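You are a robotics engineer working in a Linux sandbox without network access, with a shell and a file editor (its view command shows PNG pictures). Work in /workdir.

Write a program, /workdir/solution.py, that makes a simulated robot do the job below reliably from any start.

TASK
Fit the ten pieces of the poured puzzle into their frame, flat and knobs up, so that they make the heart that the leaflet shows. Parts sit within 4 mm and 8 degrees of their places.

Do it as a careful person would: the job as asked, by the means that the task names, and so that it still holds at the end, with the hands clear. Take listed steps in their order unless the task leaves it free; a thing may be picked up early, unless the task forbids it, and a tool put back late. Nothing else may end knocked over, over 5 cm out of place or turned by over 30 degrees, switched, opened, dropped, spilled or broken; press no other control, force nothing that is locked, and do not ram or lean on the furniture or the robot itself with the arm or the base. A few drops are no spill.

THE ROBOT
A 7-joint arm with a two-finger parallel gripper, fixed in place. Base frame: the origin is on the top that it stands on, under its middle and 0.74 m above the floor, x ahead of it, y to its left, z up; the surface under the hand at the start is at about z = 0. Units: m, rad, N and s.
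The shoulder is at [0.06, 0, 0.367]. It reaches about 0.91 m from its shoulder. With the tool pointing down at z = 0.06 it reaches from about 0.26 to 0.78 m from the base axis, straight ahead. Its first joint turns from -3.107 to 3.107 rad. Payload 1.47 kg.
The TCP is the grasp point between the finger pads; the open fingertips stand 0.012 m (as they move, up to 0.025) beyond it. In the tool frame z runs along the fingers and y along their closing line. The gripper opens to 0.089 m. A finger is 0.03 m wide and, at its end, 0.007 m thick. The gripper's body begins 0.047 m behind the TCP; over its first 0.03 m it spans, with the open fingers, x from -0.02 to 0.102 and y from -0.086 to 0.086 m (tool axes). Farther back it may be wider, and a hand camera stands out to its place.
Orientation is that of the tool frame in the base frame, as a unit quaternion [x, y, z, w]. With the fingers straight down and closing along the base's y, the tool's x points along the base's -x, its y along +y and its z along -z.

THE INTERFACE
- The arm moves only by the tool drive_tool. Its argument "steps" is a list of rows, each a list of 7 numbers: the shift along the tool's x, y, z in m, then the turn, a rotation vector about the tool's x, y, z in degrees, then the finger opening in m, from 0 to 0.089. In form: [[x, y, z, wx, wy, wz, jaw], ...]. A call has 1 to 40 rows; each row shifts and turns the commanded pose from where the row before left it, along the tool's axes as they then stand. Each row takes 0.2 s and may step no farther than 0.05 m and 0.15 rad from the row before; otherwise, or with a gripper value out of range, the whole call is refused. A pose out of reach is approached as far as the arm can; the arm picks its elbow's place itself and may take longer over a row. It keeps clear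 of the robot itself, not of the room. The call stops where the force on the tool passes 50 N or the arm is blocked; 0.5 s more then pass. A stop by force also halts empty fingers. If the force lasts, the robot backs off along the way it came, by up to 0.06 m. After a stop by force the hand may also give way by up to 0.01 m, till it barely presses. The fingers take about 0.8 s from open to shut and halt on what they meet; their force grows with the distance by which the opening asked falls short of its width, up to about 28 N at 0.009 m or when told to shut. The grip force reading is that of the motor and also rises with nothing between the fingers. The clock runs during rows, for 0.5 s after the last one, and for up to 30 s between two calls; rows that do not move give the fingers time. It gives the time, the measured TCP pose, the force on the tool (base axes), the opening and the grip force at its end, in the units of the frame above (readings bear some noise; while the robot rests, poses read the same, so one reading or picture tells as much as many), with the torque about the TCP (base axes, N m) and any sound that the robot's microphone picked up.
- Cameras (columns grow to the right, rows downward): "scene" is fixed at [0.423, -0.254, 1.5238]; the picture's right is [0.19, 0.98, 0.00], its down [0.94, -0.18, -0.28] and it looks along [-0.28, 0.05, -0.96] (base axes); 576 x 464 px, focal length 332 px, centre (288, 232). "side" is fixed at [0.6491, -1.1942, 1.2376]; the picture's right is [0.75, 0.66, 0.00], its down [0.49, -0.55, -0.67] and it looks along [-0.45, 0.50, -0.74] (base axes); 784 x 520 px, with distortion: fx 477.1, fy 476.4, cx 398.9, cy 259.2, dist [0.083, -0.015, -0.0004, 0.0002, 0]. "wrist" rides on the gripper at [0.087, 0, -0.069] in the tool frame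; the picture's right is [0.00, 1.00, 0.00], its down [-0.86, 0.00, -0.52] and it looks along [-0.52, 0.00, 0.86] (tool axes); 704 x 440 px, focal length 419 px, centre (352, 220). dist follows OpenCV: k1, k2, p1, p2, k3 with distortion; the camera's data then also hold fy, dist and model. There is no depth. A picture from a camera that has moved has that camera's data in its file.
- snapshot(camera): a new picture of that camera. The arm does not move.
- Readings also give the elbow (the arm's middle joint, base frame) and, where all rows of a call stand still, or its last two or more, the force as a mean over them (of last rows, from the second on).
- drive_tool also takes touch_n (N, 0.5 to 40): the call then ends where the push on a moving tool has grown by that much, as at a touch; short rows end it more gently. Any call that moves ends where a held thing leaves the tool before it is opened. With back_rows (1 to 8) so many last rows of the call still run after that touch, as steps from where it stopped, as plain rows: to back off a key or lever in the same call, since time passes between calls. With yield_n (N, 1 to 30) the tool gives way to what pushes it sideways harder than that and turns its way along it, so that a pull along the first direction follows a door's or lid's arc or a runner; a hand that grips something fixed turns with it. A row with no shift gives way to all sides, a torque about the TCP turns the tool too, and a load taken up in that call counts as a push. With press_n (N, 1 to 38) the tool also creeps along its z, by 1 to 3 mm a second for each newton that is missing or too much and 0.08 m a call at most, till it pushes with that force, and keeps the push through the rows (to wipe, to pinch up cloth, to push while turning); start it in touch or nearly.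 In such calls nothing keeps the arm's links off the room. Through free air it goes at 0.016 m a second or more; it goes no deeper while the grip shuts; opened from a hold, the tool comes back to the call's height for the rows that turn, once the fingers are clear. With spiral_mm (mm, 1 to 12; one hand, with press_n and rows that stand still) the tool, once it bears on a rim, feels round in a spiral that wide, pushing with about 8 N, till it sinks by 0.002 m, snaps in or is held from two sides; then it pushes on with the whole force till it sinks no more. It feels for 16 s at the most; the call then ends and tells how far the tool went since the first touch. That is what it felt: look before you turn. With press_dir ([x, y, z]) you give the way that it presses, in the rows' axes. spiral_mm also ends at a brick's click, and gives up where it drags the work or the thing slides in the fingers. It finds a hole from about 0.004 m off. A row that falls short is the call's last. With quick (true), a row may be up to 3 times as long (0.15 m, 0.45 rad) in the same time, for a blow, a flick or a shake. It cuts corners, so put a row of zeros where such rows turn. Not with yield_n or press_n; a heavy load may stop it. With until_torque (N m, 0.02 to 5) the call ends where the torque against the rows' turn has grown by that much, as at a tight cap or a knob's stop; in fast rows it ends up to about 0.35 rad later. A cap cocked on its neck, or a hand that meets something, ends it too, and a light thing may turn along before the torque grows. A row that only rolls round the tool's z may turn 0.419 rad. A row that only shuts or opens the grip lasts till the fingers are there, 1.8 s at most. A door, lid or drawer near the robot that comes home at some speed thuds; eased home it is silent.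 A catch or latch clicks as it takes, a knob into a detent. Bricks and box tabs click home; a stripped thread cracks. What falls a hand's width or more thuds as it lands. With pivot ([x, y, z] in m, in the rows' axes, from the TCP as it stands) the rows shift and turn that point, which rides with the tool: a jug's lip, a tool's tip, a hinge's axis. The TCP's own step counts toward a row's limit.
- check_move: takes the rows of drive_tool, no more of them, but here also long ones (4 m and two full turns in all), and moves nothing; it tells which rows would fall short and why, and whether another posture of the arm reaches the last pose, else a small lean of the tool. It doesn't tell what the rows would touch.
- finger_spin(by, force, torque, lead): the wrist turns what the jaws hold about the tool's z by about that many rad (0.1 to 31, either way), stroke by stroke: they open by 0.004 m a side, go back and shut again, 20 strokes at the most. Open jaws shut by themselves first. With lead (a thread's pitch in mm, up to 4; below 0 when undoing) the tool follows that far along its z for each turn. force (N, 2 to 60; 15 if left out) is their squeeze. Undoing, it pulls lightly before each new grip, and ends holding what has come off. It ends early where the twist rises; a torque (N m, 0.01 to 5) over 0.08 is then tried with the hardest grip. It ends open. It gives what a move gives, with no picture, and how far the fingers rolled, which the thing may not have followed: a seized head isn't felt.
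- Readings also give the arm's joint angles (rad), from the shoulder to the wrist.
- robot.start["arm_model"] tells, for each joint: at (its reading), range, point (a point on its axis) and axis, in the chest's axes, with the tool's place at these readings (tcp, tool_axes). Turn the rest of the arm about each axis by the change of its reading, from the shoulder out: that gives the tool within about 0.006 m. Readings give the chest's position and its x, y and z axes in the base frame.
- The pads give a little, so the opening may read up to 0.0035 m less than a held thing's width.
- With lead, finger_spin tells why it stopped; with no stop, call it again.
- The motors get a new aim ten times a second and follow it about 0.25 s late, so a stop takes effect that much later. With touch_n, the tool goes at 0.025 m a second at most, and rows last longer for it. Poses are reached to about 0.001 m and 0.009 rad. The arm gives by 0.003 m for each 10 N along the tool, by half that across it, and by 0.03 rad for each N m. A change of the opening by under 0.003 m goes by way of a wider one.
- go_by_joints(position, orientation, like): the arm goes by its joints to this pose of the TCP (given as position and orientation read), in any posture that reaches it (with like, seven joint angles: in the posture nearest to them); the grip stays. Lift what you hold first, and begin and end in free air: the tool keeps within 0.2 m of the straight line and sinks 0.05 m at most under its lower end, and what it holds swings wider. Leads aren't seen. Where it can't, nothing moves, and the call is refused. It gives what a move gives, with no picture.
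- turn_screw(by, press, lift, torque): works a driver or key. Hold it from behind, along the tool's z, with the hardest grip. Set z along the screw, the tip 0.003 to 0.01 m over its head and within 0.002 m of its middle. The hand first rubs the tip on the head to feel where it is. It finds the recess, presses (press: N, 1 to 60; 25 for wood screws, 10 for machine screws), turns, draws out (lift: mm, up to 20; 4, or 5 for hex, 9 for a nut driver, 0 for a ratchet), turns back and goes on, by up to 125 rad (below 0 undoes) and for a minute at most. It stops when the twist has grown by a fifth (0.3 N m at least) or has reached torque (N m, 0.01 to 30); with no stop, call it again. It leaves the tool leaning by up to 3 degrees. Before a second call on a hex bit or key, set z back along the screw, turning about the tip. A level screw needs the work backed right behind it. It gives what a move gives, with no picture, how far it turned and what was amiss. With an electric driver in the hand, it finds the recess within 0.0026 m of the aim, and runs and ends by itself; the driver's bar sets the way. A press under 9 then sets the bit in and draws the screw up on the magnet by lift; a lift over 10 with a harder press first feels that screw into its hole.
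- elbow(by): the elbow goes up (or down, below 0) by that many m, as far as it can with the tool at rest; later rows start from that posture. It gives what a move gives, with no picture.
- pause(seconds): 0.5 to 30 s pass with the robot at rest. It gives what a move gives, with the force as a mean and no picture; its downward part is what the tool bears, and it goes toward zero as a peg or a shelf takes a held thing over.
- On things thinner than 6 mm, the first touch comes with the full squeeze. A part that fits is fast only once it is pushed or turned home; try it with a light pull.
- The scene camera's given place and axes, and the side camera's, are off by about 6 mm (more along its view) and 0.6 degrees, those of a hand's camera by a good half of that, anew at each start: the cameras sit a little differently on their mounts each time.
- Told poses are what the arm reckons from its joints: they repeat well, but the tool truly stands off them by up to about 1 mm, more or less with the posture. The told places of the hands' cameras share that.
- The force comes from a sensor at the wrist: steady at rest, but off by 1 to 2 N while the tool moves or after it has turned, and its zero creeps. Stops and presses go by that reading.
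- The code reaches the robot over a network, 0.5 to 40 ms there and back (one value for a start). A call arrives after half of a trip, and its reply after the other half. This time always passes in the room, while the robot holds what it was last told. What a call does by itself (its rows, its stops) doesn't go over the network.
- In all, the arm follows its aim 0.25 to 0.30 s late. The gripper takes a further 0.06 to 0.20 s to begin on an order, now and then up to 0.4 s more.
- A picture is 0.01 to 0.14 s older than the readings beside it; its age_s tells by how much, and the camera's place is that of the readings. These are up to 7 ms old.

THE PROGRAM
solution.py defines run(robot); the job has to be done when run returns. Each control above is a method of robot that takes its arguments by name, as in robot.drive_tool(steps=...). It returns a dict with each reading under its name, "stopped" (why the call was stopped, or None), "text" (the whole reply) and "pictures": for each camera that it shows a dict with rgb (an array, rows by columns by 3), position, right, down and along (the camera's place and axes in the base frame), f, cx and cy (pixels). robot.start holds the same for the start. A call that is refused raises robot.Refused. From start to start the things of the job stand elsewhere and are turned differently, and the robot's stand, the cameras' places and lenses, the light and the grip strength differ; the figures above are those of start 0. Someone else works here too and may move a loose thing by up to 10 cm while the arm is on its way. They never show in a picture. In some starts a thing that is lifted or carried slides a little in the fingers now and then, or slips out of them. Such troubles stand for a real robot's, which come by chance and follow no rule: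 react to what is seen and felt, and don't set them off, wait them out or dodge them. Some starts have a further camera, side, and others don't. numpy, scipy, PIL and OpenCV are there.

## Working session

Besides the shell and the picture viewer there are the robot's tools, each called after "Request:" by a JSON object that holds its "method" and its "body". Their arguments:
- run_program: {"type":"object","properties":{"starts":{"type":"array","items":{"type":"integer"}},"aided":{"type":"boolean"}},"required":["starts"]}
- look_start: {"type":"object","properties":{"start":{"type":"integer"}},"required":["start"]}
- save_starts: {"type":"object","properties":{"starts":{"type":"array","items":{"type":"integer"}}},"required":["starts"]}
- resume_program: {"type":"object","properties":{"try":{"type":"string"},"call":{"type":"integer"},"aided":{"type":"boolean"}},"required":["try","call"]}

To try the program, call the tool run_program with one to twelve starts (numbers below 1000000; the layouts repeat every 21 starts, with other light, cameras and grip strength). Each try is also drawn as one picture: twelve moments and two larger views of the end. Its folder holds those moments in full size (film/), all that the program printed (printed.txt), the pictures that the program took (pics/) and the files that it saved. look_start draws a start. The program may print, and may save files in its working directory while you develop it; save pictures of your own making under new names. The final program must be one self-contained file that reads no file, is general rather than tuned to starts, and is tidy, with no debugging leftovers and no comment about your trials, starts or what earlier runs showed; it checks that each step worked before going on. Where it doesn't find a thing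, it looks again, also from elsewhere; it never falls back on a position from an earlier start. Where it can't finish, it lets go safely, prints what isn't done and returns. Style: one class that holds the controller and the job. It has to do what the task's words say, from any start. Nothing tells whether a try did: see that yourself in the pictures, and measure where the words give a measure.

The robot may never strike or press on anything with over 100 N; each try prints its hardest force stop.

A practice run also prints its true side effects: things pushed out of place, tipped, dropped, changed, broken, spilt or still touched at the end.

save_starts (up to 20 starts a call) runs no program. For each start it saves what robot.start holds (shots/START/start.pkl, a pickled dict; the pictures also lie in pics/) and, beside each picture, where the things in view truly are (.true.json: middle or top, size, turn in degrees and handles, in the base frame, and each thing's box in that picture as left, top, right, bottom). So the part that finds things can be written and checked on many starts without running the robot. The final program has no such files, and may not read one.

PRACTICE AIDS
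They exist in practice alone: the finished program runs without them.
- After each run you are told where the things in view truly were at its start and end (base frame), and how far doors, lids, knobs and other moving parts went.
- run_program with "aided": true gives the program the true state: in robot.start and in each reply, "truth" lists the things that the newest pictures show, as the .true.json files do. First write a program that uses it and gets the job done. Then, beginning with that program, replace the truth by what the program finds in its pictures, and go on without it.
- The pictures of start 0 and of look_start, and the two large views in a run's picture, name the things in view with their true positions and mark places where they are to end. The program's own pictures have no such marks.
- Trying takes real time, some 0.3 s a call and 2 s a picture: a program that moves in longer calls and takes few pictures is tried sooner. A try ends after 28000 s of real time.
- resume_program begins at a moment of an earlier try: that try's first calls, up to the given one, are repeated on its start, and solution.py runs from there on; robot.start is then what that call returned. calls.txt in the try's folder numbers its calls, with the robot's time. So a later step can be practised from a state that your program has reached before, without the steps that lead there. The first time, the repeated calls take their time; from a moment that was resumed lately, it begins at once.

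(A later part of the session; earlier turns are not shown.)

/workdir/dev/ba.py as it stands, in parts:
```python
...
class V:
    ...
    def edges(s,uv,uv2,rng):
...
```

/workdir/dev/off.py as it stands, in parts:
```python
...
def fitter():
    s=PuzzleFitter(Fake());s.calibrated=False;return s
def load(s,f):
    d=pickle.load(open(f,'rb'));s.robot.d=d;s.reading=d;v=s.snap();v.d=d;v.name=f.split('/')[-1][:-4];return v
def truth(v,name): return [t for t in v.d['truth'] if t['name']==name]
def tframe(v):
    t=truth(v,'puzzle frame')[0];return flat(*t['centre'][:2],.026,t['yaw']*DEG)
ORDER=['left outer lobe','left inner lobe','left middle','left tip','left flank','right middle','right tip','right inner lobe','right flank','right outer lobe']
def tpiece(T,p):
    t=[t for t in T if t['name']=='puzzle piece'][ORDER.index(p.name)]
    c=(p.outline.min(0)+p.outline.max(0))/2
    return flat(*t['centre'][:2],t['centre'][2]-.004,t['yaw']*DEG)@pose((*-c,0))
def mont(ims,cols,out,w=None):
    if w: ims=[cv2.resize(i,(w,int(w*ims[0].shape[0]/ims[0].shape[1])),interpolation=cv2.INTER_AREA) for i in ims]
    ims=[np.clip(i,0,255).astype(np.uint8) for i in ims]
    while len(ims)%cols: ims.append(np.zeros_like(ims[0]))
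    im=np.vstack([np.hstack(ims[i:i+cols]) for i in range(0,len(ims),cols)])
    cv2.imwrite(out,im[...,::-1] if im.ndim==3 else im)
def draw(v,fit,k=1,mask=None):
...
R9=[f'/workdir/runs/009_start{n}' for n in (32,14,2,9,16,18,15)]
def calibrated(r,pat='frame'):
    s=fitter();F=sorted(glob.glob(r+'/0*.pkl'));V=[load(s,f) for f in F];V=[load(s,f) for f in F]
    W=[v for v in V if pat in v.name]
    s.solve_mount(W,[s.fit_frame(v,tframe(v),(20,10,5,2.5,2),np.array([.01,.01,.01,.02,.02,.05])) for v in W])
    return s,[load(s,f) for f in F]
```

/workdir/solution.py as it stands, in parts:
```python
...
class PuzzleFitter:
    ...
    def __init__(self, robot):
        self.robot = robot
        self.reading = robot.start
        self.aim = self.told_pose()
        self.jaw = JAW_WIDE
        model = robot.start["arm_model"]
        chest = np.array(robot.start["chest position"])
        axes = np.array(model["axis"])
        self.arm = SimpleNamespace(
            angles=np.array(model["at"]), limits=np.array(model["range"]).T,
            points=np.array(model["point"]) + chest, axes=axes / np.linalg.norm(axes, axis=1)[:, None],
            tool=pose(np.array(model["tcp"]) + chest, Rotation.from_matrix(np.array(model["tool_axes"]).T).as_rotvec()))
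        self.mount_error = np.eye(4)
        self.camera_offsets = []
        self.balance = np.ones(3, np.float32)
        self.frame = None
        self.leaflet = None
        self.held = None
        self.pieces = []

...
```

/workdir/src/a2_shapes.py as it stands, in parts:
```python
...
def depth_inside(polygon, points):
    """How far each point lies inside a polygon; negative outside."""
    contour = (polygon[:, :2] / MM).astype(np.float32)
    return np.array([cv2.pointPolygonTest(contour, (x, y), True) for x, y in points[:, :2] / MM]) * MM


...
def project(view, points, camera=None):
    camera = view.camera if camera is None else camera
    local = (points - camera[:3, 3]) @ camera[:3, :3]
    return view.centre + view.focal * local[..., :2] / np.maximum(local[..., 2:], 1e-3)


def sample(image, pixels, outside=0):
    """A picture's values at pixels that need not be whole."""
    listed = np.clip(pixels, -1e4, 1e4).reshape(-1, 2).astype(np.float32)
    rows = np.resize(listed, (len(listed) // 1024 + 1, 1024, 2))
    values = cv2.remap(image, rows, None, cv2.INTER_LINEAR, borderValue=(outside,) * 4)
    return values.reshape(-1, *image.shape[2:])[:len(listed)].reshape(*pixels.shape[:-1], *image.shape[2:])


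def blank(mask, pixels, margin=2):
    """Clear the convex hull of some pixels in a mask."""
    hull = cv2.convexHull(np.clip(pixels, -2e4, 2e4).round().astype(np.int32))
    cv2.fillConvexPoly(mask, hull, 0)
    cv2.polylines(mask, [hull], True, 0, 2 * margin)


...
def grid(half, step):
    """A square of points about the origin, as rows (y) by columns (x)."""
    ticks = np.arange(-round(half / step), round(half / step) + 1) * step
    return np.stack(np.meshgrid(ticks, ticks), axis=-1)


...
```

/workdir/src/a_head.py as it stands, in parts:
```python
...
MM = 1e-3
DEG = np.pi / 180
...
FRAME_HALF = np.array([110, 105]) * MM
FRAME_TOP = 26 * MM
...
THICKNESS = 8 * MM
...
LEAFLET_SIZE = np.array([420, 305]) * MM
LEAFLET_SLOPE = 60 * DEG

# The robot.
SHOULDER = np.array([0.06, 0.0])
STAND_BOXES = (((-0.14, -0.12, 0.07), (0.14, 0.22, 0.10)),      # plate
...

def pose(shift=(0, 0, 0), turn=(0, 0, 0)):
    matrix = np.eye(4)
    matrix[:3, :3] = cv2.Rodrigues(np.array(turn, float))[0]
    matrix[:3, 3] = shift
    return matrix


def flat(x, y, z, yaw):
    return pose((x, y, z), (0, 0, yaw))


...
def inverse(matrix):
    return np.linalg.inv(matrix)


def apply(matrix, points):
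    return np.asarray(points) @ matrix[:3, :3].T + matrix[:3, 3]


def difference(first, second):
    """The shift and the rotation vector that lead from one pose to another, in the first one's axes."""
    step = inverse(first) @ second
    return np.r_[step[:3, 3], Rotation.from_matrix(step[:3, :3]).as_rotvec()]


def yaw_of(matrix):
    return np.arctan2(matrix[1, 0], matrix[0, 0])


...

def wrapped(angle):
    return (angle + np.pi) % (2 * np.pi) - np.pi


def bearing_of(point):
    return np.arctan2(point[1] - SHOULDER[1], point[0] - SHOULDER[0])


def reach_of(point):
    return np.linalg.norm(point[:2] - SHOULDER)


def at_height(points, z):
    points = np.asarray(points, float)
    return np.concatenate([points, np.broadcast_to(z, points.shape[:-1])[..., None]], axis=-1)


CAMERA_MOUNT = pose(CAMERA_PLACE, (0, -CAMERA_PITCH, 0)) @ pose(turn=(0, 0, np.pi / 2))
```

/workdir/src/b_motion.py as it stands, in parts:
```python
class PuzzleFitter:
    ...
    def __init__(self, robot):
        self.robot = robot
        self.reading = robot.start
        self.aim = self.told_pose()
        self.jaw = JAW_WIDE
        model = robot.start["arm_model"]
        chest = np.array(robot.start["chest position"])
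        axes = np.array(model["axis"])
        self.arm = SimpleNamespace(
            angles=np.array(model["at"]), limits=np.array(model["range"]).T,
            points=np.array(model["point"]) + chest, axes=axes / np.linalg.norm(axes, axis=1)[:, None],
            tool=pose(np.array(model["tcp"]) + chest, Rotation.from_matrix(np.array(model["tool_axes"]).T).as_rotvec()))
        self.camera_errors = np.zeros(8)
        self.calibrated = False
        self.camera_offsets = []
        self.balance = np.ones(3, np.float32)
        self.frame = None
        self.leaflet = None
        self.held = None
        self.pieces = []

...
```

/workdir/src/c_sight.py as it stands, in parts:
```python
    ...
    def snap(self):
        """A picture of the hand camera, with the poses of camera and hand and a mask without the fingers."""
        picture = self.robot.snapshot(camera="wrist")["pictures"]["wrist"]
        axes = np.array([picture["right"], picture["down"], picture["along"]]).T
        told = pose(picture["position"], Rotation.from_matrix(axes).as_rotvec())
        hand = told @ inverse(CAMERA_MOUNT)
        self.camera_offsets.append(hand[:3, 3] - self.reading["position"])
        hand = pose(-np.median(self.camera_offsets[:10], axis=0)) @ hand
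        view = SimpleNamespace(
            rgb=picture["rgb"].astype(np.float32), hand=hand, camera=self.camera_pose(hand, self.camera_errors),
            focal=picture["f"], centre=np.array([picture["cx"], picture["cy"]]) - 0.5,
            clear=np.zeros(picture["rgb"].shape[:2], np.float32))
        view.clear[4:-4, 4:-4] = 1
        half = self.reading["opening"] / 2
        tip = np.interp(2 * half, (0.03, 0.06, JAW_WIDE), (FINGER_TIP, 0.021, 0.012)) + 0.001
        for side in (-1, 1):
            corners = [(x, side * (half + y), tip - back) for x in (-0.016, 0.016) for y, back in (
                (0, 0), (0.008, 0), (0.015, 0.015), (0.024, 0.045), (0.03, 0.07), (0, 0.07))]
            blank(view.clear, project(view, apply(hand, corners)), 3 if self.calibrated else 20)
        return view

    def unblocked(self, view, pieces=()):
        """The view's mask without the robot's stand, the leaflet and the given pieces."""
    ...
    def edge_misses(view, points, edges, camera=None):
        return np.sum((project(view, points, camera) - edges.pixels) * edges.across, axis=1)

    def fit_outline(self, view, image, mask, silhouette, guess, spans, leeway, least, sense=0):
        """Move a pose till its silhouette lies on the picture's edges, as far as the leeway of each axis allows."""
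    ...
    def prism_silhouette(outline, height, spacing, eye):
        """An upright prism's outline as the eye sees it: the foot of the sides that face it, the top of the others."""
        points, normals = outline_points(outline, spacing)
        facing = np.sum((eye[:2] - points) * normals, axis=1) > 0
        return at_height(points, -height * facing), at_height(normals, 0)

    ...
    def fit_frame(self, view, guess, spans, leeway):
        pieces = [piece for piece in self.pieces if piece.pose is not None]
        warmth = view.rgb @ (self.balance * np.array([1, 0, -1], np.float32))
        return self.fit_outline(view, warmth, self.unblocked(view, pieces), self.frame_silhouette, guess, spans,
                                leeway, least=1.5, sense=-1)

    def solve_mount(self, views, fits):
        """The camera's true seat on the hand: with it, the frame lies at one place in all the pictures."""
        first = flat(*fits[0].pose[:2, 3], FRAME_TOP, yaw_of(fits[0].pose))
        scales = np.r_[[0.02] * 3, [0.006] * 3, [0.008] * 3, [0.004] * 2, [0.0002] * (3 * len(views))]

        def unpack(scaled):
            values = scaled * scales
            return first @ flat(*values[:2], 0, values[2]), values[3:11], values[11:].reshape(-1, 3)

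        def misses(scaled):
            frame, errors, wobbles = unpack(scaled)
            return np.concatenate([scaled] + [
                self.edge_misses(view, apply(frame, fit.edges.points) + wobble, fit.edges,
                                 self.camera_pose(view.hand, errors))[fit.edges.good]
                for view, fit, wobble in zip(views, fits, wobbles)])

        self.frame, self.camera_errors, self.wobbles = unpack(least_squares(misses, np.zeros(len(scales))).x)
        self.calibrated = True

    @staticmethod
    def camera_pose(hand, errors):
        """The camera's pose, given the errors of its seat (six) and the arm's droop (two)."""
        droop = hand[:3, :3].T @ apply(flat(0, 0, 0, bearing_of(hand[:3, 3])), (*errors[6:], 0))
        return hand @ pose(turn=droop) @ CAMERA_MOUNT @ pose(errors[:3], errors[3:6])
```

```bash
cd /workdir && python3 - <<'E'
s=open('src/c_sight.py').read()
a=s.index('    def solve_mount')
s=s[:a]+'''    def solve_mount(self, views, fits):
        """The camera's true seat on the hand: with it, the frame lies at one place in all the pictures."""
        first = level(fits[0].pose, FRAME_TOP)
        scales = np.r_[[0.02] * 3, [0.006] * 3, [0.008] * 3, [0.0003] * (3 * len(views))]

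        def unpack(scaled):
            values = scaled * scales
            return first @ flat(*values[:2], 0, values[2]), pose(values[3:6], values[6:9]), values[9:].reshape(-1, 3)

        def misses(scaled):
            frame, error, wobbles = unpack(scaled)
            return np.concatenate([scaled] + [
                self.edge_misses(view, apply(frame, fit.edges.points) + wobble, fit.edges,
                                 view.hand @ CAMERA_MOUNT @ error)[fit.edges.good]
                for view, fit, wobble in zip(views, fits, wobbles)])

        frame, error, wobbles = unpack(least_squares(misses, np.zeros(len(scales))).x)
        if np.abs(wobbles).max() < 2 * MM:
            self.frame, self.mount_error, self.calibrated = frame, error, True

'''
s=s.replace("camera=self.camera_pose(hand, self.camera_errors)","camera=hand @ CAMERA_MOUNT @ self.mount_error")
open('src/c_sight.py','w').write(s)
s=open('src/b_motion.py').read()
s=s.replace("self.camera_errors = np.zeros(8)","self.mount_error = np.eye(4)")
open('src/b_motion.py','w').write(s)
s=open('src/a_head.py').read()
s=s.replace('''def wrapped(angle):''','''def level(matrix, z):
    return flat(*matrix[:2, 3], z, yaw_of(matrix))


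def wrapped(angle):''')
open('src/a_head.py','w').write(s)
E
cat >> dev/off.py <<'E'
def tleaf(V):
    for v in V:
        for t in truth(v,'puzzle leaflet'): return flat(*t['centre'][:2],0,t['yaw']*DEG)@pose((0,-.1005,0))
E
cat > t.py <<'E'
exec(open('dev/off.py').read())
ims=[];L=[]
for r in R9:
    s,V=calibrated(r)
    px=np.concatenate([cv2.blur(v.rgb,(3,3))[v.clear>0] for v in V[:10]]);px=px[px.max(1)>40]
    a=np.log((px[:,0]+5)/(px[:,1]+5));b=np.log((px[:,2]+5)/(px[:,1]+5))
    H,_,_=np.histogram2d(b,a,bins=200,range=[[-1,1],[-1,1]])
    i,j=np.unravel_index(cv2.GaussianBlur(H,(0,0),2).argmax(),H.shape);print(r[-7:],'mode',(j-99.5)/100,(i-99.5)/100)
    im=cv2.applyColorMap((np.log1p(H)*22).clip(0,255).astype(np.uint8),cv2.COLORMAP_TURBO)[...,::-1];im=cv2.resize(im,(480,480),interpolation=cv2.INTER_NEAREST).copy()
    im[::48]=128;im[:,::48]=128;ims.append(im)
    B=tleaf(V)@pose(turn=(LEAFLET_SLOPE,0,0))
    g=np.stack(np.meshgrid(np.arange(-240,240),np.arange(330,-30,-1)),-1)*MM
    acc=0;w=1e-6
    for v in V[:10]:
        uv=project(v,apply(B,at_height(g,0)));m=sample(v.clear,uv)[...,None];acc=acc+sample(v.rgb,uv)*m;w=w+m
    L.append(acc/w)
mont(ims,4,'v/m1.png');mont(L,4,'v/m2.png')
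E
python3 t.py
```

```text
start32 mode 0.035 -0.145
start14 mode 0.065 -0.115
_start2 mode -0.015 -0.105
_start9 mode -0.005 -0.055
start16 mode 0.075 -0.185
start18 mode 0.075 -0.165
start15 mode 0.005 -0.145
```

View /workdir/v/m1.png

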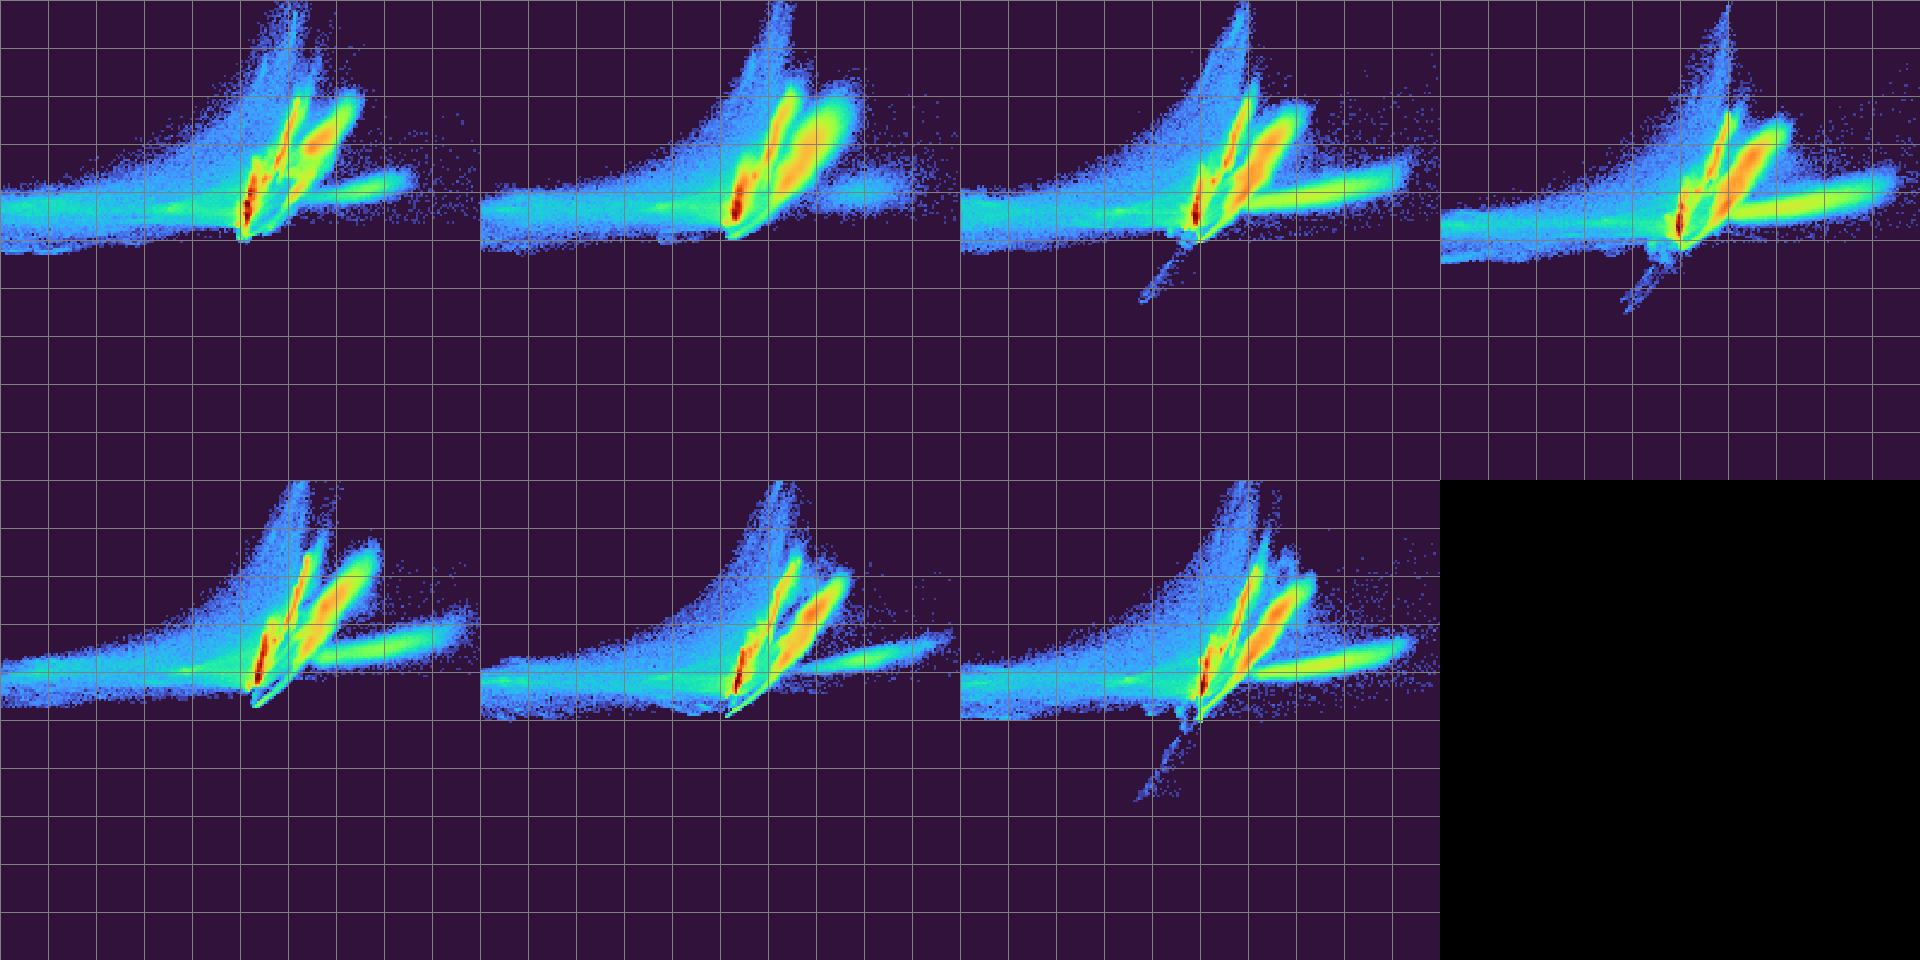

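View /workdir/v/m2.png

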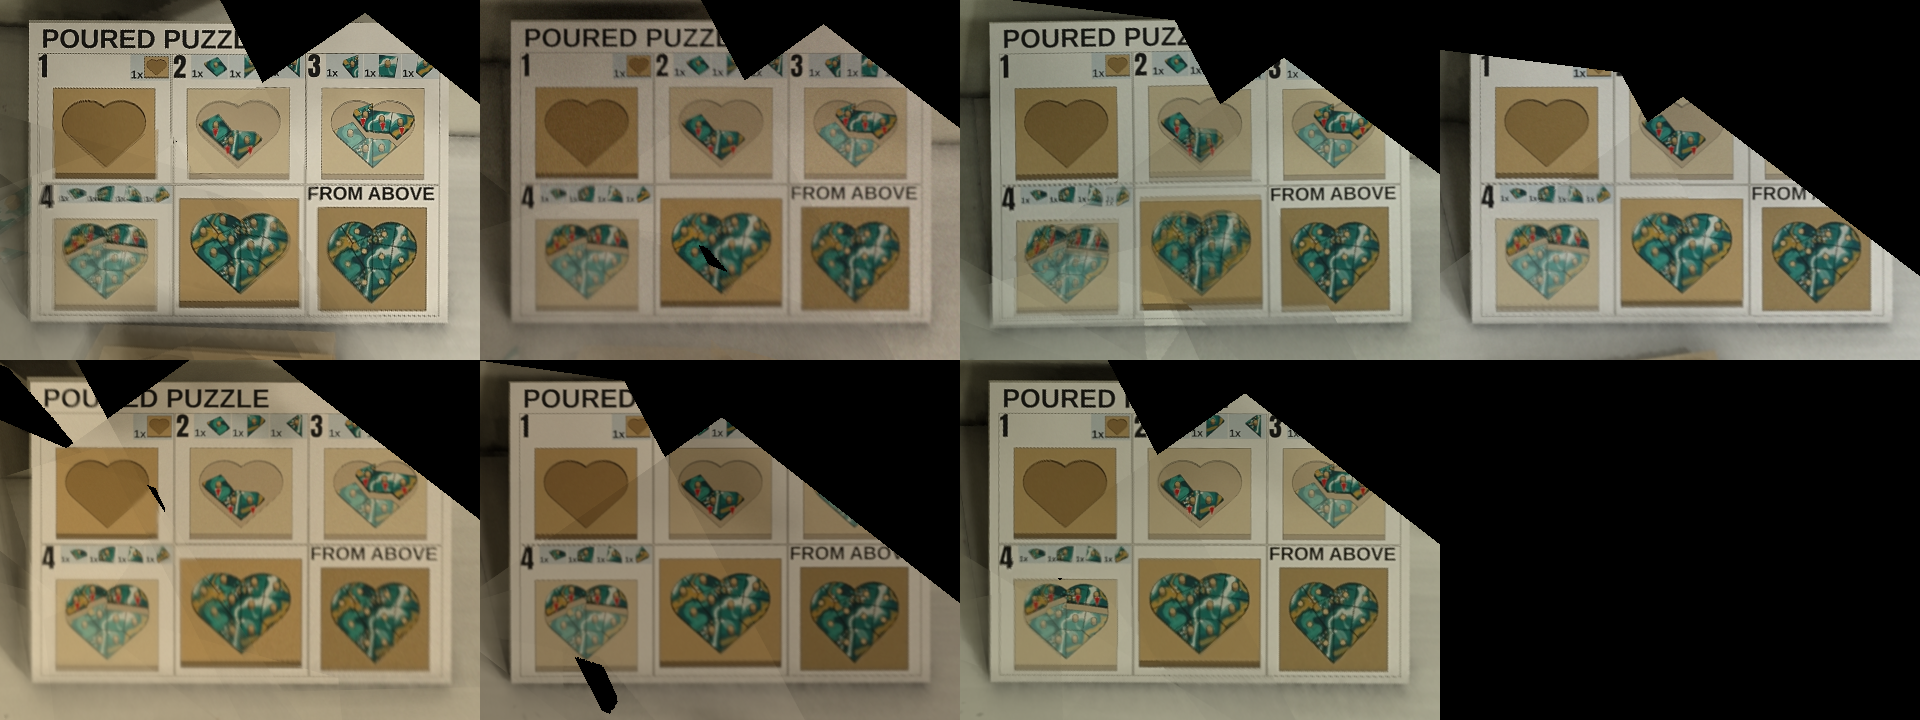

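```bash
cd /workdir && python3 - <<'E'
s=open('src/a_head.py').read()
s=s.replace('''LEAFLET_SLOPE = 60 * DEG
''','''LEAFLET_SLOPE = 60 * DEG
# Its pictures of the frame in full colour: middle, half size, and whether the heart is filled.
LEAFLET_PICTURES_MM = (((-134.5, 196), (51, 45), False), ((-0.5, 78), (61, 53), True), ((133, 71), (54, 51), True))
''')
open('src/a_head.py','w').write(s)
E
cat > src/d_survey.py <<'E'
    # ------------------------------------------------------------------ what lies where

    def set_balance(self, views):
        """The gains that make the commonest bright colour, the table's, a grey."""
        colours = np.concatenate([cv2.blur(view.rgb, (3, 3))[view.clear > 0][::7] for view in views]) + 5
        tints = np.log(colours[:, ::2] / colours[:, 1:2])
        counts, ticks, _ = np.histogram2d(*tints.T, bins=100, range=[(-0.5, 0.5)] * 2, weights=colours[:, 1] ** 2)
        red, blue = np.unravel_index(cv2.GaussianBlur(counts, (0, 0), 2).argmax(), counts.shape)
        self.balance = np.exp([-ticks[red:red + 2].mean(), 0, -ticks[blue:blue + 2].mean()]).astype(np.float32)

    def materials(self, view):
        """For each pixel, whether it shows teal paint, light wood and bare table."""
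        if view.materials is None:
            red, green, blue = cv2.split(np.log((cv2.blur(view.rgb, (3, 3)) + 5) * self.balance))
            red, blue, bright = red - green, blue - green, green > np.log(25)
            teal = (red < -0.2) & (blue > -0.3) & (blue < 0.22)
            wood = (red > 0.08) & (blue < -0.1) & (red < 0.08 - 0.5 * blue)
            table = (np.abs(red) < 0.06) & (np.abs(blue + 0.05) < 0.13)
            view.materials = np.dstack([teal & bright, wood & bright, table & bright]).astype(np.float32)
        return view.materials

    def materials_at(self, views, masks, points):
        """The share of the views that show each material at the points, and whether any view shows them."""
        total, count = 0, 0
        for view, mask in zip(views, masks):
            pixels = project(view, points)
            seen = sample(mask, pixels)[..., None]
            total, count = total + seen * sample(self.materials(view), pixels), count + seen
        return total / np.maximum(count, 1), count[..., 0] > 0.5

    def find_leaflet(self, views):
        """The pose at which the leaflet's pictures explain the colours best; None if there is none."""
        points = grid(LEAFLET_SIZE[0] / 2, 8 * MM).reshape(-1, 2) + (0, 0.12)
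        expected = np.zeros((len(points), 3))
        for middle, half, filled in LEAFLET_PICTURES_MM:
            local = (points / MM - middle) / half
            expected[np.abs(local).max(axis=1) < 1.25, TABLE] = 1
            expected[np.abs(local).max(axis=1) < 1] = np.eye(3)[WOOD]
            expected[filled & (depth_inside(RECESS, local * FRAME_HALF) > 0)] = np.eye(3)[TEAL]
        known = expected.any(axis=1)
        slope = pose(turn=(LEAFLET_SLOPE, 0, 0))
        points, expected = apply(slope, at_height(points[known], 0)), expected[known] / expected.sum(axis=0) / 3
        masks = [view.clear for view in views]

        def agreement(places, every=1):
            placed = np.array([apply(flat(x, y, 0, yaw), points[::every]) for x, y, yaw in places])
            return every * np.sum(self.materials_at(views, masks, placed)[0] * expected[::every], axis=(1, 2))

        places = []
        for middle, _, _ in LEAFLET_PICTURES_MM[1:]:
            heart = apply(slope, (*middle, 0)) * MM
            for spot, turn in product(self.teal_spots(views, masks, heart[2], 0.0015), np.arange(-70, 71, 7) * DEG):
                yaw = bearing_of(spot) - np.pi / 2 + turn
                places.append((*(spot - apply(flat(0, 0, 0, yaw), heart))[:2], yaw))
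        if not places:
            return None
        starts = np.array(places)[np.argsort(-agreement(places, 5))[:3]]
        simplex = np.vstack([np.zeros(3), np.diag([0.01, 0.01, 0.06])])
        best = min((minimize(lambda place: -agreement([place])[0], start, method="Nelder-Mead",
                             options={"initial_simplex": start + simplex, "maxfev": 70}) for start in starts),
                   key=lambda result: result.fun)
        self.dbg = -best.fun
        return flat(*best.x[:2], 0, best.x[2]) if -best.fun > 0.5 else None

    def teal_spots(self, views, masks, height, least_area):
        """The middles of the patches of teal that the views show on a level plane, the largest first."""
        step = 4 * MM
        points = at_height(grid(SEARCH_REACH, step) + SHOULDER, height)
        teal = (self.materials_at(views, masks, points)[0][..., TEAL] > 0.3).astype(np.uint8)
        _, _, boxes, middles = cv2.connectedComponentsWithStats(cv2.morphologyEx(teal, cv2.MORPH_CLOSE, np.ones((3, 3))))
        areas = boxes[1:, cv2.CC_STAT_AREA] * step ** 2
        spots = at_height(points[0, 0, :2] + middles[1:] * step, height)
        return [spots[index] for index in np.argsort(-areas)
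                if areas[index] > least_area and reach_of(spots[index]) < SEARCH_REACH]

    def find_frame(self, views):
        """The best fit of the frame's edges, tried where the views show a wooden square with no wood around it."""
        step = 6 * MM
        points = at_height(grid(SEARCH_REACH, step) + SHOULDER, FRAME_TOP)
        shares, seen = self.materials_at(views, [self.unblocked(view) for view in views], points)
        wooden = (seen * (2 * (shares[..., WOOD] + shares[..., TEAL]) - 1)).astype(np.float32)
        squares = []
        for yaw in np.arange(0, 90, 5) * DEG:
            extent = np.abs(apply(flat(0, 0, 0, -yaw), at_height(grid(0.19, step), 0))).max(axis=2) / FRAME_HALF.mean()
            response = cv2.filter2D(wooden, -1, (2.0 * (extent < 1) - (extent < 1.2)).astype(np.float32))
            squares.append((response.max(), *points.reshape(-1, 3)[response.argmax()], yaw))
        _, *middle, yaw = max(squares)
        corners = apply(flat(*middle, yaw), at_height(grid(0.1, 0.02), 0))
        view = max(views, key=lambda one: sample(one.clear, project(one, corners)).sum())
        fits = [self.fit_frame(view, flat(*middle, yaw + quarter * np.pi / 2), WIDE_SPANS, LOOSE) for quarter in range(4)]
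        self.dbg = [round(f.score, 2) for f in fits]
        best = max(fits, key=lambda fit: fit.score)
        return level(best.pose, FRAME_TOP) if best.score > FRAME_MATCH else None

E
python3 - <<'E'
s=open('/workdir/src/a_head.py').read()
s=s.replace('''

def pose(shift''','''
# The eye.
TEAL, WOOD, TABLE = range(3)
SEARCH_REACH = 0.92
WIDE_SPANS, NEAR_SPANS = (24, 12, 6, 3, 2), (6, 3, 2)   # pixels over which edges are looked for, pass by pass
LOOSE = np.array([0.01, 0.01, 0.01, 0.02, 0.02, 0.05])  # leeway of a fit: shifts, then turns
LYING = np.array([0.01, 0.01, 0.0005, 0.002, 0.002, 0.2])
FRAME_MATCH = 0.65


def pose(shift''',1)
open('/workdir/src/a_head.py','w').write(s)
s=open('/workdir/src/c_sight.py').read()
s=s.replace('''np.float32))
        view.clear''','''np.float32), materials=None)
        view.clear''')
open('/workdir/src/c_sight.py','w').write(s)
E
cat > t.py <<'E'
exec(open('dev/off.py').read())
ims=[];L=[]
for r in R9:
    s=fitter();V=[load(s,f) for f in sorted(glob.glob(r+'/0*_s.pkl'))]
    t=time.time()
    s.set_balance(V);s.leaflet=s.find_leaflet(V);print(r[-7:],s.dbg,difference(tleaf(V),s.leaflet)*1e3,round(time.time()-t,1))
    s.frame=s.find_frame(V);print('  frame',s.dbg,difference(tframe(V[0]),s.frame)*1e3,round(time.time()-t,1))
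    M=[s.unblocked(v) for v in V]
    sp=np.array(s.teal_spots(V,M,.008,.0002));T=np.array([t['centre'] for t in truth(V[0],'puzzle piece')])
    D=np.linalg.norm(sp[:,None,:2]-T[:,:2],axis=2)*1e3;print('  spots',D.min(1).round(),D.min(0).max().round(),round(time.time()-t,1))
    ims.append(s.materials_at(V,M,at_height(grid(.92,.004)+SHOULDER,.008))[0][::-1][...,[1,0,2]]*(255,255,200))
mont(ims,4,'v/m1.png')
E
python3 t.py
```

```text
start32 0.8227126314212133 [  2.    -2.44   0.     0.     0.   -14.63] 1.2
  frame [np.float64(0.29), np.float64(0.43), np.float64(0.31), np.float64(0.86)] [ 3.34 -2.8   0.    0.    0.   -5.86] 1.6
  spots [ 5. 10.  3.  6.  9.  4.  3. 11. 11. 10.] 11.0 1.8
start14 0.715348963031585 [ -1.66  -1.89   0.     0.     0.   -15.67] 1.1
  frame [np.float64(0.36), np.float64(0.44), np.float64(0.26), np.float64(0.78)] [ 3.74 -4.58  0.    0.    0.   -1.32] 1.6
  spots [ 4.  8. 10.  9.  7.  8.  8.  5. 12. 18.] 18.0 1.9
_start2 0.8083738516687596 [  2.95  -0.11   0.     0.     0.   -15.38] 1.0
  frame [np.float64(0.35), np.float64(0.89), np.float64(0.3), np.float64(0.46)] [-3.17 -4.54  0.    0.    0.    0.4 ] 1.6
  spots [ 7.  7.  4. 16. 14.  7.  7. 10.  2. 11.] 16.0 1.8
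_start9 0.8040738169178125 [ 2.71  4.53  0.    0.    0.   -2.29] 0.9
  frame [np.float64(0.97), np.float64(0.42), np.float64(0.43), np.float64(0.35)] [1.23 2.76 0.   0.   0.   4.74] 1.4
  spots [ 5.  7.  4.  7.  1. 14.  3.  4. 16. 17.] 17.0 1.7
start16 0.7818355189460227 [ 6.38  2.86  0.    0.    0.   -3.85] 1.0
  frame [np.float64(0.26), np.float64(0.43), np.float64(0.36), np.float64(0.75)] [ 3.45  1.23  0.    0.    0.   -6.25] 1.4
  spots [ 7.  4. 17. 13. 17.  1.  5.  5.  8. 21. 19. 24.] 19.0 1.6
start18 0.7825480164738191 [ 1.3   1.51  0.    0.    0.   -6.79] 1.0
  frame [np.float64(0.32), np.float64(0.46), np.float64(0.41), np.float64(0.81)] [ 3.37  2.3   0.    0.    0.   -5.74] 1.5
  spots [ 2.  1.  8.  2. 10.  6.  4.  5. 14. 10.] 14.0 1.7
start15 0.7982509144222589 [-3.03 -2.03  0.    0.    0.   13.79] 1.1
  frame [np.float64(0.26), np.float64(0.39), np.float64(0.26), np.float64(0.75)] [-2.42 -0.05  0.    0.    0.    2.15] 1.7
  spots [ 2.  2.  5. 12.  8. 14. 12.  5.  5. 16.] 16.0 1.9
```

View /workdir/v/m1.png

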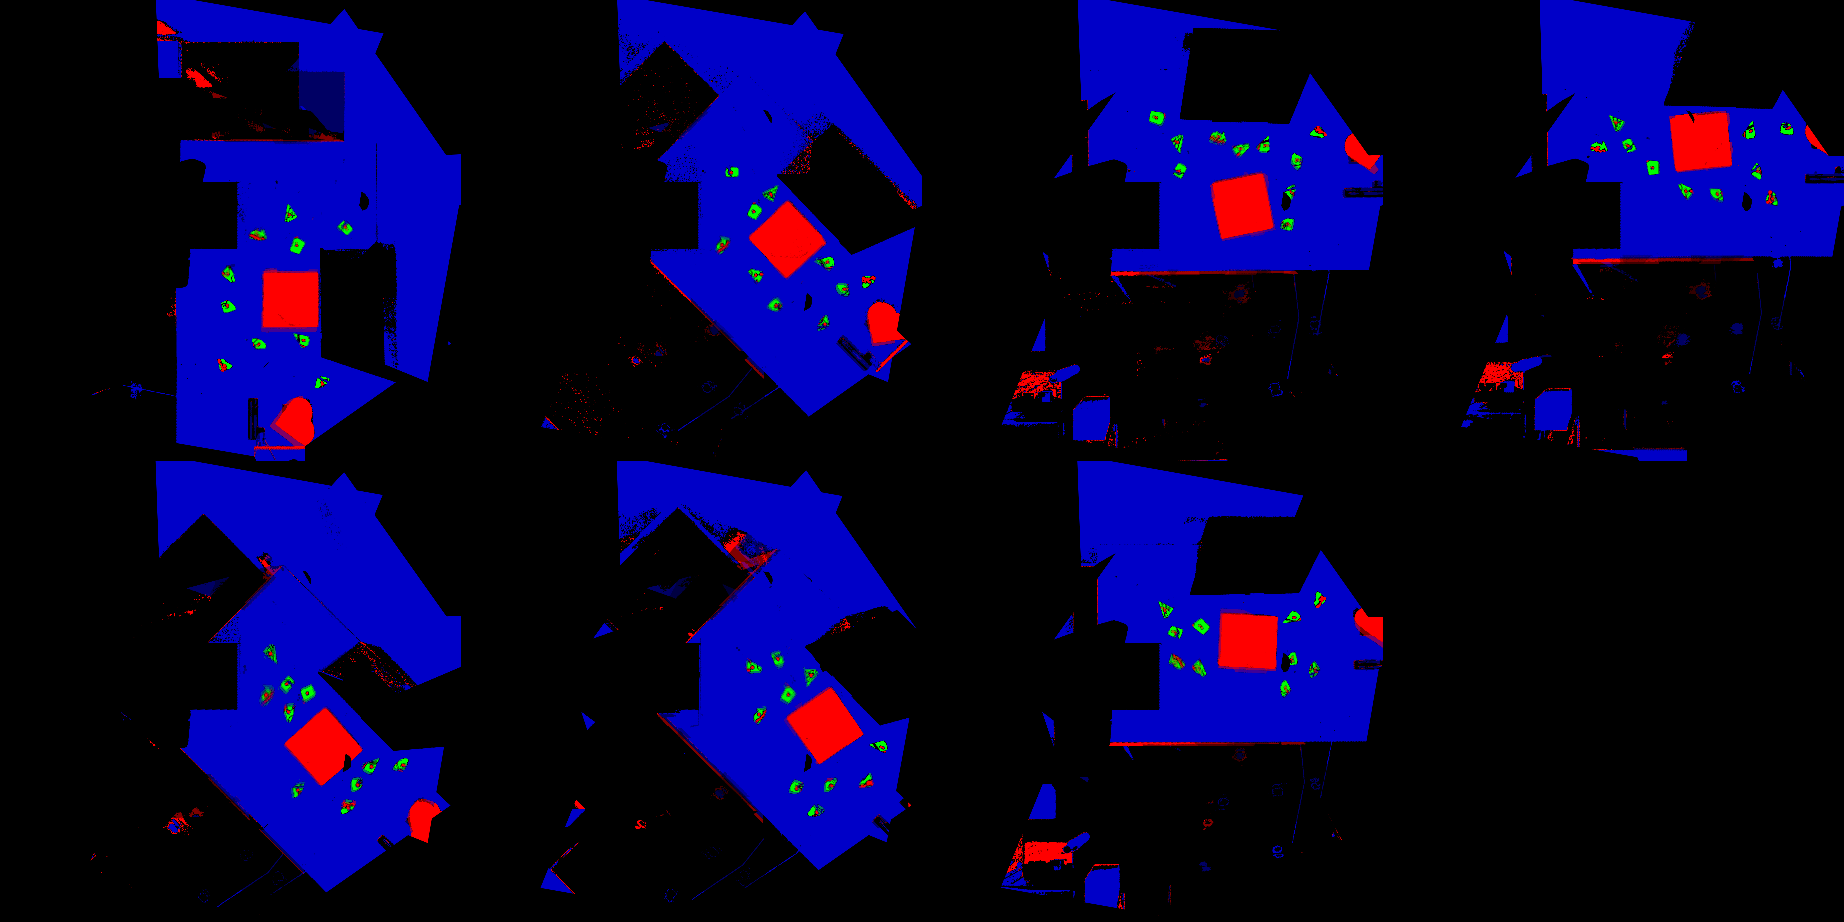

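```bash
cd /workdir && cat > src/e_pieces.py <<'E'
    # ------------------------------------------------------------------ the pieces

    def fit_piece(self, view, piece, guess, spans, leeway):
        """Fit a piece's outline to the edges; hue counts for more than brightness, which shadows change too."""
        opponents = np.array([[1, -1, 0], [0.5, 0.5, -1], [0.15, 0.15, 0.15]], np.float32) * self.balance

        def silhouette(eye):
            return self.prism_silhouette(piece.outline, THICKNESS, MM, eye)

        mask = self.unblocked(view)
        blank(mask, project(view, apply(guess, KNOB)))
        return self.fit_outline(view, cv2.transform(view.rgb, opponents), mask, silhouette, guess, spans, leeway, least=3)

    def name_piece(self, view, spot):
        """The fit of each piece's outline to the thing that lies on the table at the spot, the best first."""
        points = at_height(grid(0.075, MM) + spot[:2], THICKNESS)
        shares, seen = self.materials_at([view], [self.unblocked(view)], points)
        off_frame = np.any(np.abs(apply(inverse(self.frame), points)[..., :2]) > FRAME_HALF, axis=2)
        paint = (seen * (1 - 2 * np.maximum(shares[..., TABLE], ~off_frame)) + shares[..., TEAL]).astype(np.float32)
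        eye = view.camera[:3, 3] - spot
        foot = eye[:2] * THICKNESS / (eye[2] + THICKNESS)
        yaws, fits = np.arange(0, 360, 5) * DEG, []
        for piece in self.pieces:
            overlaps = []
            for yaw in yaws:
                outline = piece.outline @ flat(0, 0, 0, yaw)[:2, :2].T
                stamp = np.zeros((101, 101), np.float32)
                corners = (np.vstack([outline, outline + foot]) / MM + 50) * 16
                cv2.fillConvexPoly(stamp, cv2.convexHull(corners.astype(np.int32)), 1, shift=4)
                _, overlap, _, (column, row) = cv2.minMaxLoc(cv2.matchTemplate(paint, stamp, cv2.TM_CCORR))
                overlaps.append((overlap, *points[row + 50, column + 50], yaw))
            peaks = [here for before, here, after in zip(overlaps[-1:] + overlaps, overlaps, overlaps[1:] + overlaps[:1])
                     if here == max(before, here, after)]
            fit = max((self.fit_piece(view, piece, flat(*peak[1:]), (8, 4, 3, 2), LYING) for peak in sorted(peaks)[-3:]),
                      key=lambda one: one.score)
            fit.piece = piece
            fits.append(fit)
        return sorted(fits, key=lambda one: -one.score)

E
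sed -i 's/        self.pieces = \[\]/        self.pieces = [cut_piece(name, chain) for step in STEPS for name, chain in step.items()]/' src/b_motion.py
cat > t.py <<'E'
exec(open('dev/off.py').read())
ims=[];rng=np.random.default_rng(0);out=[]
for r in R9:
    s,V=calibrated(r);s.set_balance(V[:10]);s.leaflet=tleaf(V)
    for v in V:
        if '_p' not in v.name: continue
        p=[p for p in s.pieces if p.name==ORDER[int(v.name[-1])]][0];T=tpiece(v.d['truth'],p)
        t=time.time();F=s.name_piece(v,T[:3,3]+[*rng.uniform(-.012,.012,2),0])
        print(r[-2:],v.name,F[0].piece is p,np.array([f.score for f in F[:3]]),difference(T,F[0].pose)*1e3,round(time.time()-t,1))
        u=project(v,T[:3,3]).astype(int);im=np.pad(draw(v,F[0],2),((220,220),(220,220),(0,0)));ims.append(im[2*u[1]:2*u[1]+440,2*u[0]:2*u[0]+440])
        f=[f for f in F if f.piece is p][0];v.materials=None;out.append((r,v,p.name,f.pose,s.balance))
pickle.dump(out,open('dev/looks.pkl','wb'))
mont(ims[:20],5,'v/m1.png',400)
E
python3 t.py
```

```text
32 014_p0 True [0.92 0.7  0.68] [-0.61 -0.11 -1.07 -0.18 -0.06 -6.6 ] 1.6
32 015_p1 True [0.87 0.71 0.56] [ 0.01  1.49 -1.16  0.06  0.02  3.16] 1.6
32 016_p2 True [0.66 0.55 0.52] [-0.52  1.15  0.04  0.02 -0.04 -1.3 ] 1.5
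32 017_p3 True [0.85 0.67 0.58] [ 1.11  1.04 -0.49  0.05 -0.17 -5.44] 1.6
32 018_p4 True [0.54 0.42 0.41] [-0.04 -0.03  0.35  0.12 -0.04 20.8 ] 1.5
32 019_p5 True [0.94 0.53 0.41] [ 0.6   0.15  0.71  0.05 -0.12 -0.51] 1.6
32 020_p6 True [0.97 0.71 0.5 ] [ -0.9   -0.07  -0.3    0.04   0.02 -10.41] 1.5
32 021_p7 True [0.98 0.62 0.61] [-0.36  1.42 -0.76 -0.08  0.   -1.59] 1.5
32 022_p8 False [0.6  0.56 0.49] [   -0.46     0.12     0.06     0.16     0.01 -1583.87] 1.5
32 023_p9 True [0.65 0.64 0.57] [-0.61  0.15 -0.7  -0.11  0.09 -4.69] 1.5
14 014_p0 True [0.82 0.61 0.56] [-0.21 -0.57 -0.48 -0.04 -0.05  3.26] 1.4
14 015_p1 True [0.7  0.64 0.53] [  0.62  -0.5   -0.63   0.05   0.   -22.94] 1.5
14 016_p2 True [0.57 0.48 0.45] [-1.57 -0.93 -0.05  0.05  0.02  3.32] 1.5
14 017_p3 True [0.83 0.64 0.61] [ 0.46 -0.01 -0.55  0.06 -0.2   3.77] 1.4
14 018_p4 True [0.61 0.44 0.43] [-0.15  0.77 -0.23  0.06 -0.01 22.67] 1.4
14 019_p5 True [0.77 0.51 0.43] [ 0.33 -0.59  0.2  -0.12 -0.05  0.16] 1.2
14 020_p6 True [0.89 0.61 0.46] [-0.48  0.26 -0.75  0.06 -0.06 -3.02] 1.4
14 021_p7 True [0.82 0.61 0.58] [-0.5  -0.89 -1.05 -0.02  0.11  7.7 ] 1.4
14 022_p8 True [0.81 0.57 0.47] [-1.11  0.39 -1.07 -0.02 -0.36 -9.77] 1.4
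14 023_p9 True [0.79 0.62 0.5 ] [-0.46 -0.79 -0.41  0.09 -0.03  7.48] 1.6
t2 014_p0 True [0.86 0.77 0.74] [ 0.02  0.14 -0.98  0.03 -0.   14.97] 1.5
t2 015_p1 False [0.68 0.63 0.49] [  1.38  -1.36  -0.03   0.02   0.02 756.35] 1.5
t2 016_p2 True [0.65 0.48 0.48] [ 0.4  -0.82  0.15  0.08 -0.08 16.47] 1.6
t2 017_p3 True [0.9  0.74 0.55] [-0.63  1.18  0.17  0.18  0.12 17.82] 1.2
t2 018_p4 True [0.77 0.43 0.42] [ 0.72 -0.44  0.09 -0.02 -0.01 24.43] 1.5
t2 019_p5 True [0.98 0.57 0.49] [ 0.42 -0.89 -0.38  0.06 -0.13 -0.96] 1.4
t2 020_p6 True [0.95 0.65 0.5 ] [-0.04 -1.54 -0.56 -0.1  -0.04 -2.6 ] 1.5
t2 021_p7 True [0.79 0.57 0.54] [-0.06  0.73 -1.08  0.07  0.04 15.81] 1.6
t2 022_p8 True [0.96 0.62 0.59] [-0.72  0.09 -0.75 -0.06  0.27  7.96] 1.4
t2 023_p9 True [0.75 0.59 0.55] [-0.99  0.9  -0.7  -0.04  0.26  4.24] 1.6
t9 014_p0 True [0.89 0.73 0.6 ] [-1.3   0.91 -0.65 -0.   -0.21  5.49] 1.6
t9 015_p1 True [0.83 0.68 0.47] [-0.61 -0.63 -1.08 -0.08 -0.08 -6.3 ] 1.5
t9 016_p2 True [0.63 0.51 0.48] [-2.44  0.05  0.03  0.05 -0.03 -1.82] 1.4
t9 017_p3 True [0.75 0.67 0.58] [ 0.26 -0.4  -0.8   0.03 -0.11  5.7 ] 1.3
t9 018_p4 True [0.71 0.44 0.41] [  0.43   1.37  -0.44  -0.08   0.04 -13.15] 1.4
t9 019_p5 True [0.98 0.53 0.4 ] [-0.47 -0.97 -0.27  0.04 -0.17 -7.12] 1.5
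t9 020_p6 True [0.94 0.58 0.46] [-0.7  -0.64 -0.86 -0.12 -0.1   3.57] 1.4
t9 021_p7 True [0.98 0.6  0.59] [-0.11  1.69 -0.35  0.02  0.   -0.61] 1.6
t9 022_p8 True [0.86 0.54 0.49] [-1.15  0.41 -0.78 -0.15  0.13  2.56] 1.5
t9 023_p9 True [0.62 0.59 0.56] [ 0.81  1.11 -0.68 -0.1   0.1   0.53] 1.5
16 014_p0 True [0.9  0.66 0.61] [-0.05  1.13 -0.34 -0.01 -0.08  0.84] 1.6
16 015_p1 True [0.76 0.66 0.53] [-1.24 -0.66 -0.92  0.03  0.05 -0.17] 1.7
16 016_p2 True [0.63 0.55 0.5 ] [ 0.04 -0.73  0.19 -0.09 -0.04 -3.87] 1.7
16 017_p3 True [0.81 0.6  0.55] [ 0.49 -0.33 -0.43  0.02  0.01  2.37] 1.7
16 018_p4 True [0.67 0.48 0.4 ] [ 0.48 -0.56 -0.15 -0.01  0.06  7.42] 1.7
16 019_p5 True [0.87 0.54 0.44] [ 0.87 -0.01 -0.33  0.03 -0.05  6.77] 1.7
16 020_p6 True [0.89 0.58 0.46] [-0.31  0.94 -0.77 -0.03 -0.13 -6.66] 1.7
16 021_p7 True [0.69 0.62 0.55] [ 0.67  1.16 -0.62  0.04  0.11 -5.05] 1.7
16 022_p8 True [0.91 0.54 0.5 ] [-0.52  0.14 -1.03  0.03 -0.66 -9.11] 1.7
16 023_p9 True [0.68 0.57 0.55] [-0.19 -0.58 -0.36 -0.14  0.09  7.65] 1.6
18 014_p0 True [0.89 0.7  0.68] [ 0.33 -0.2  -0.99  0.1   0.08  0.72] 1.6
18 015_p1 False [0.66 0.64 0.46] [ -0.14  -0.54   0.1    0.03   0.   755.43] 1.8
18 016_p2 True [0.61 0.49 0.47] [-0.82 -0.99  0.06 -0.02 -0.03 -4.46] 1.4
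18 017_p3 True [0.88 0.69 0.57] [-0.45  1.18  0.09  0.08  0.1   1.49] 1.6
18 018_p4 True [0.66 0.4  0.39] [ 0.08  1.9   0.05  0.02  0.05 -2.55] 1.6
18 019_p5 True [0.78 0.5  0.39] [ 1.21  0.1   0.08 -0.12 -0.04  9.41] 1.8
18 020_p6 True [0.93 0.68 0.45] [-0.64  0.51 -0.56  0.12 -0.06 -9.2 ] 1.7
18 021_p7 True [0.93 0.61 0.57] [-0.79 -0.17 -1.09  0.02 -0.02  1.41] 1.7
18 022_p8 True [0.83 0.56 0.55] [ 0.02  1.   -0.89  0.12 -0.01 -0.3 ] 1.9
18 023_p9 True [0.89 0.65 0.57] [-0.51  0.11 -0.77  0.    0.22 -0.73] 1.1
15 014_p0 True [0.92 0.69 0.66] [-0.61  0.1  -1.31 -0.15 -0.09  4.57] 1.4
15 015_p1 False [0.66 0.63 0.51] [  0.56  -0.68  -0.     0.02   0.04 753.85] 1.6
15 016_p2 True [0.65 0.53 0.48] [-0.79 -1.38 -0.33  0.12  0.05  7.88] 1.5
15 017_p3 True [0.91 0.67 0.58] [ 0.57  0.45 -0.9   0.07 -0.12  9.49] 1.6
15 018_p4 True [0.74 0.4  0.39] [-0.36  0.37 -0.04  0.08  0.09 -1.65] 1.6
15 019_p5 True [0.83 0.53 0.53] [ 0.26  0.04 -0.01  0.05 -0.02 -2.83] 1.3
15 020_p6 True [0.96 0.7  0.48] [-0.76  0.09 -0.59  0.17 -0.04 -9.06] 1.3
15 021_p7 True [0.95 0.64 0.58] [-0.77  0.54 -1.14 -0.04  0.01 12.75] 1.4
15 022_p8 True [0.95 0.6  0.5 ] [-0.68  0.74 -0.38 -0.04  0.02  5.13] 1.7
15 023_p9 True [0.84 0.66 0.61] [ 0.34 -0.29 -0.75  0.06  0.05 16.12] 1.5
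```

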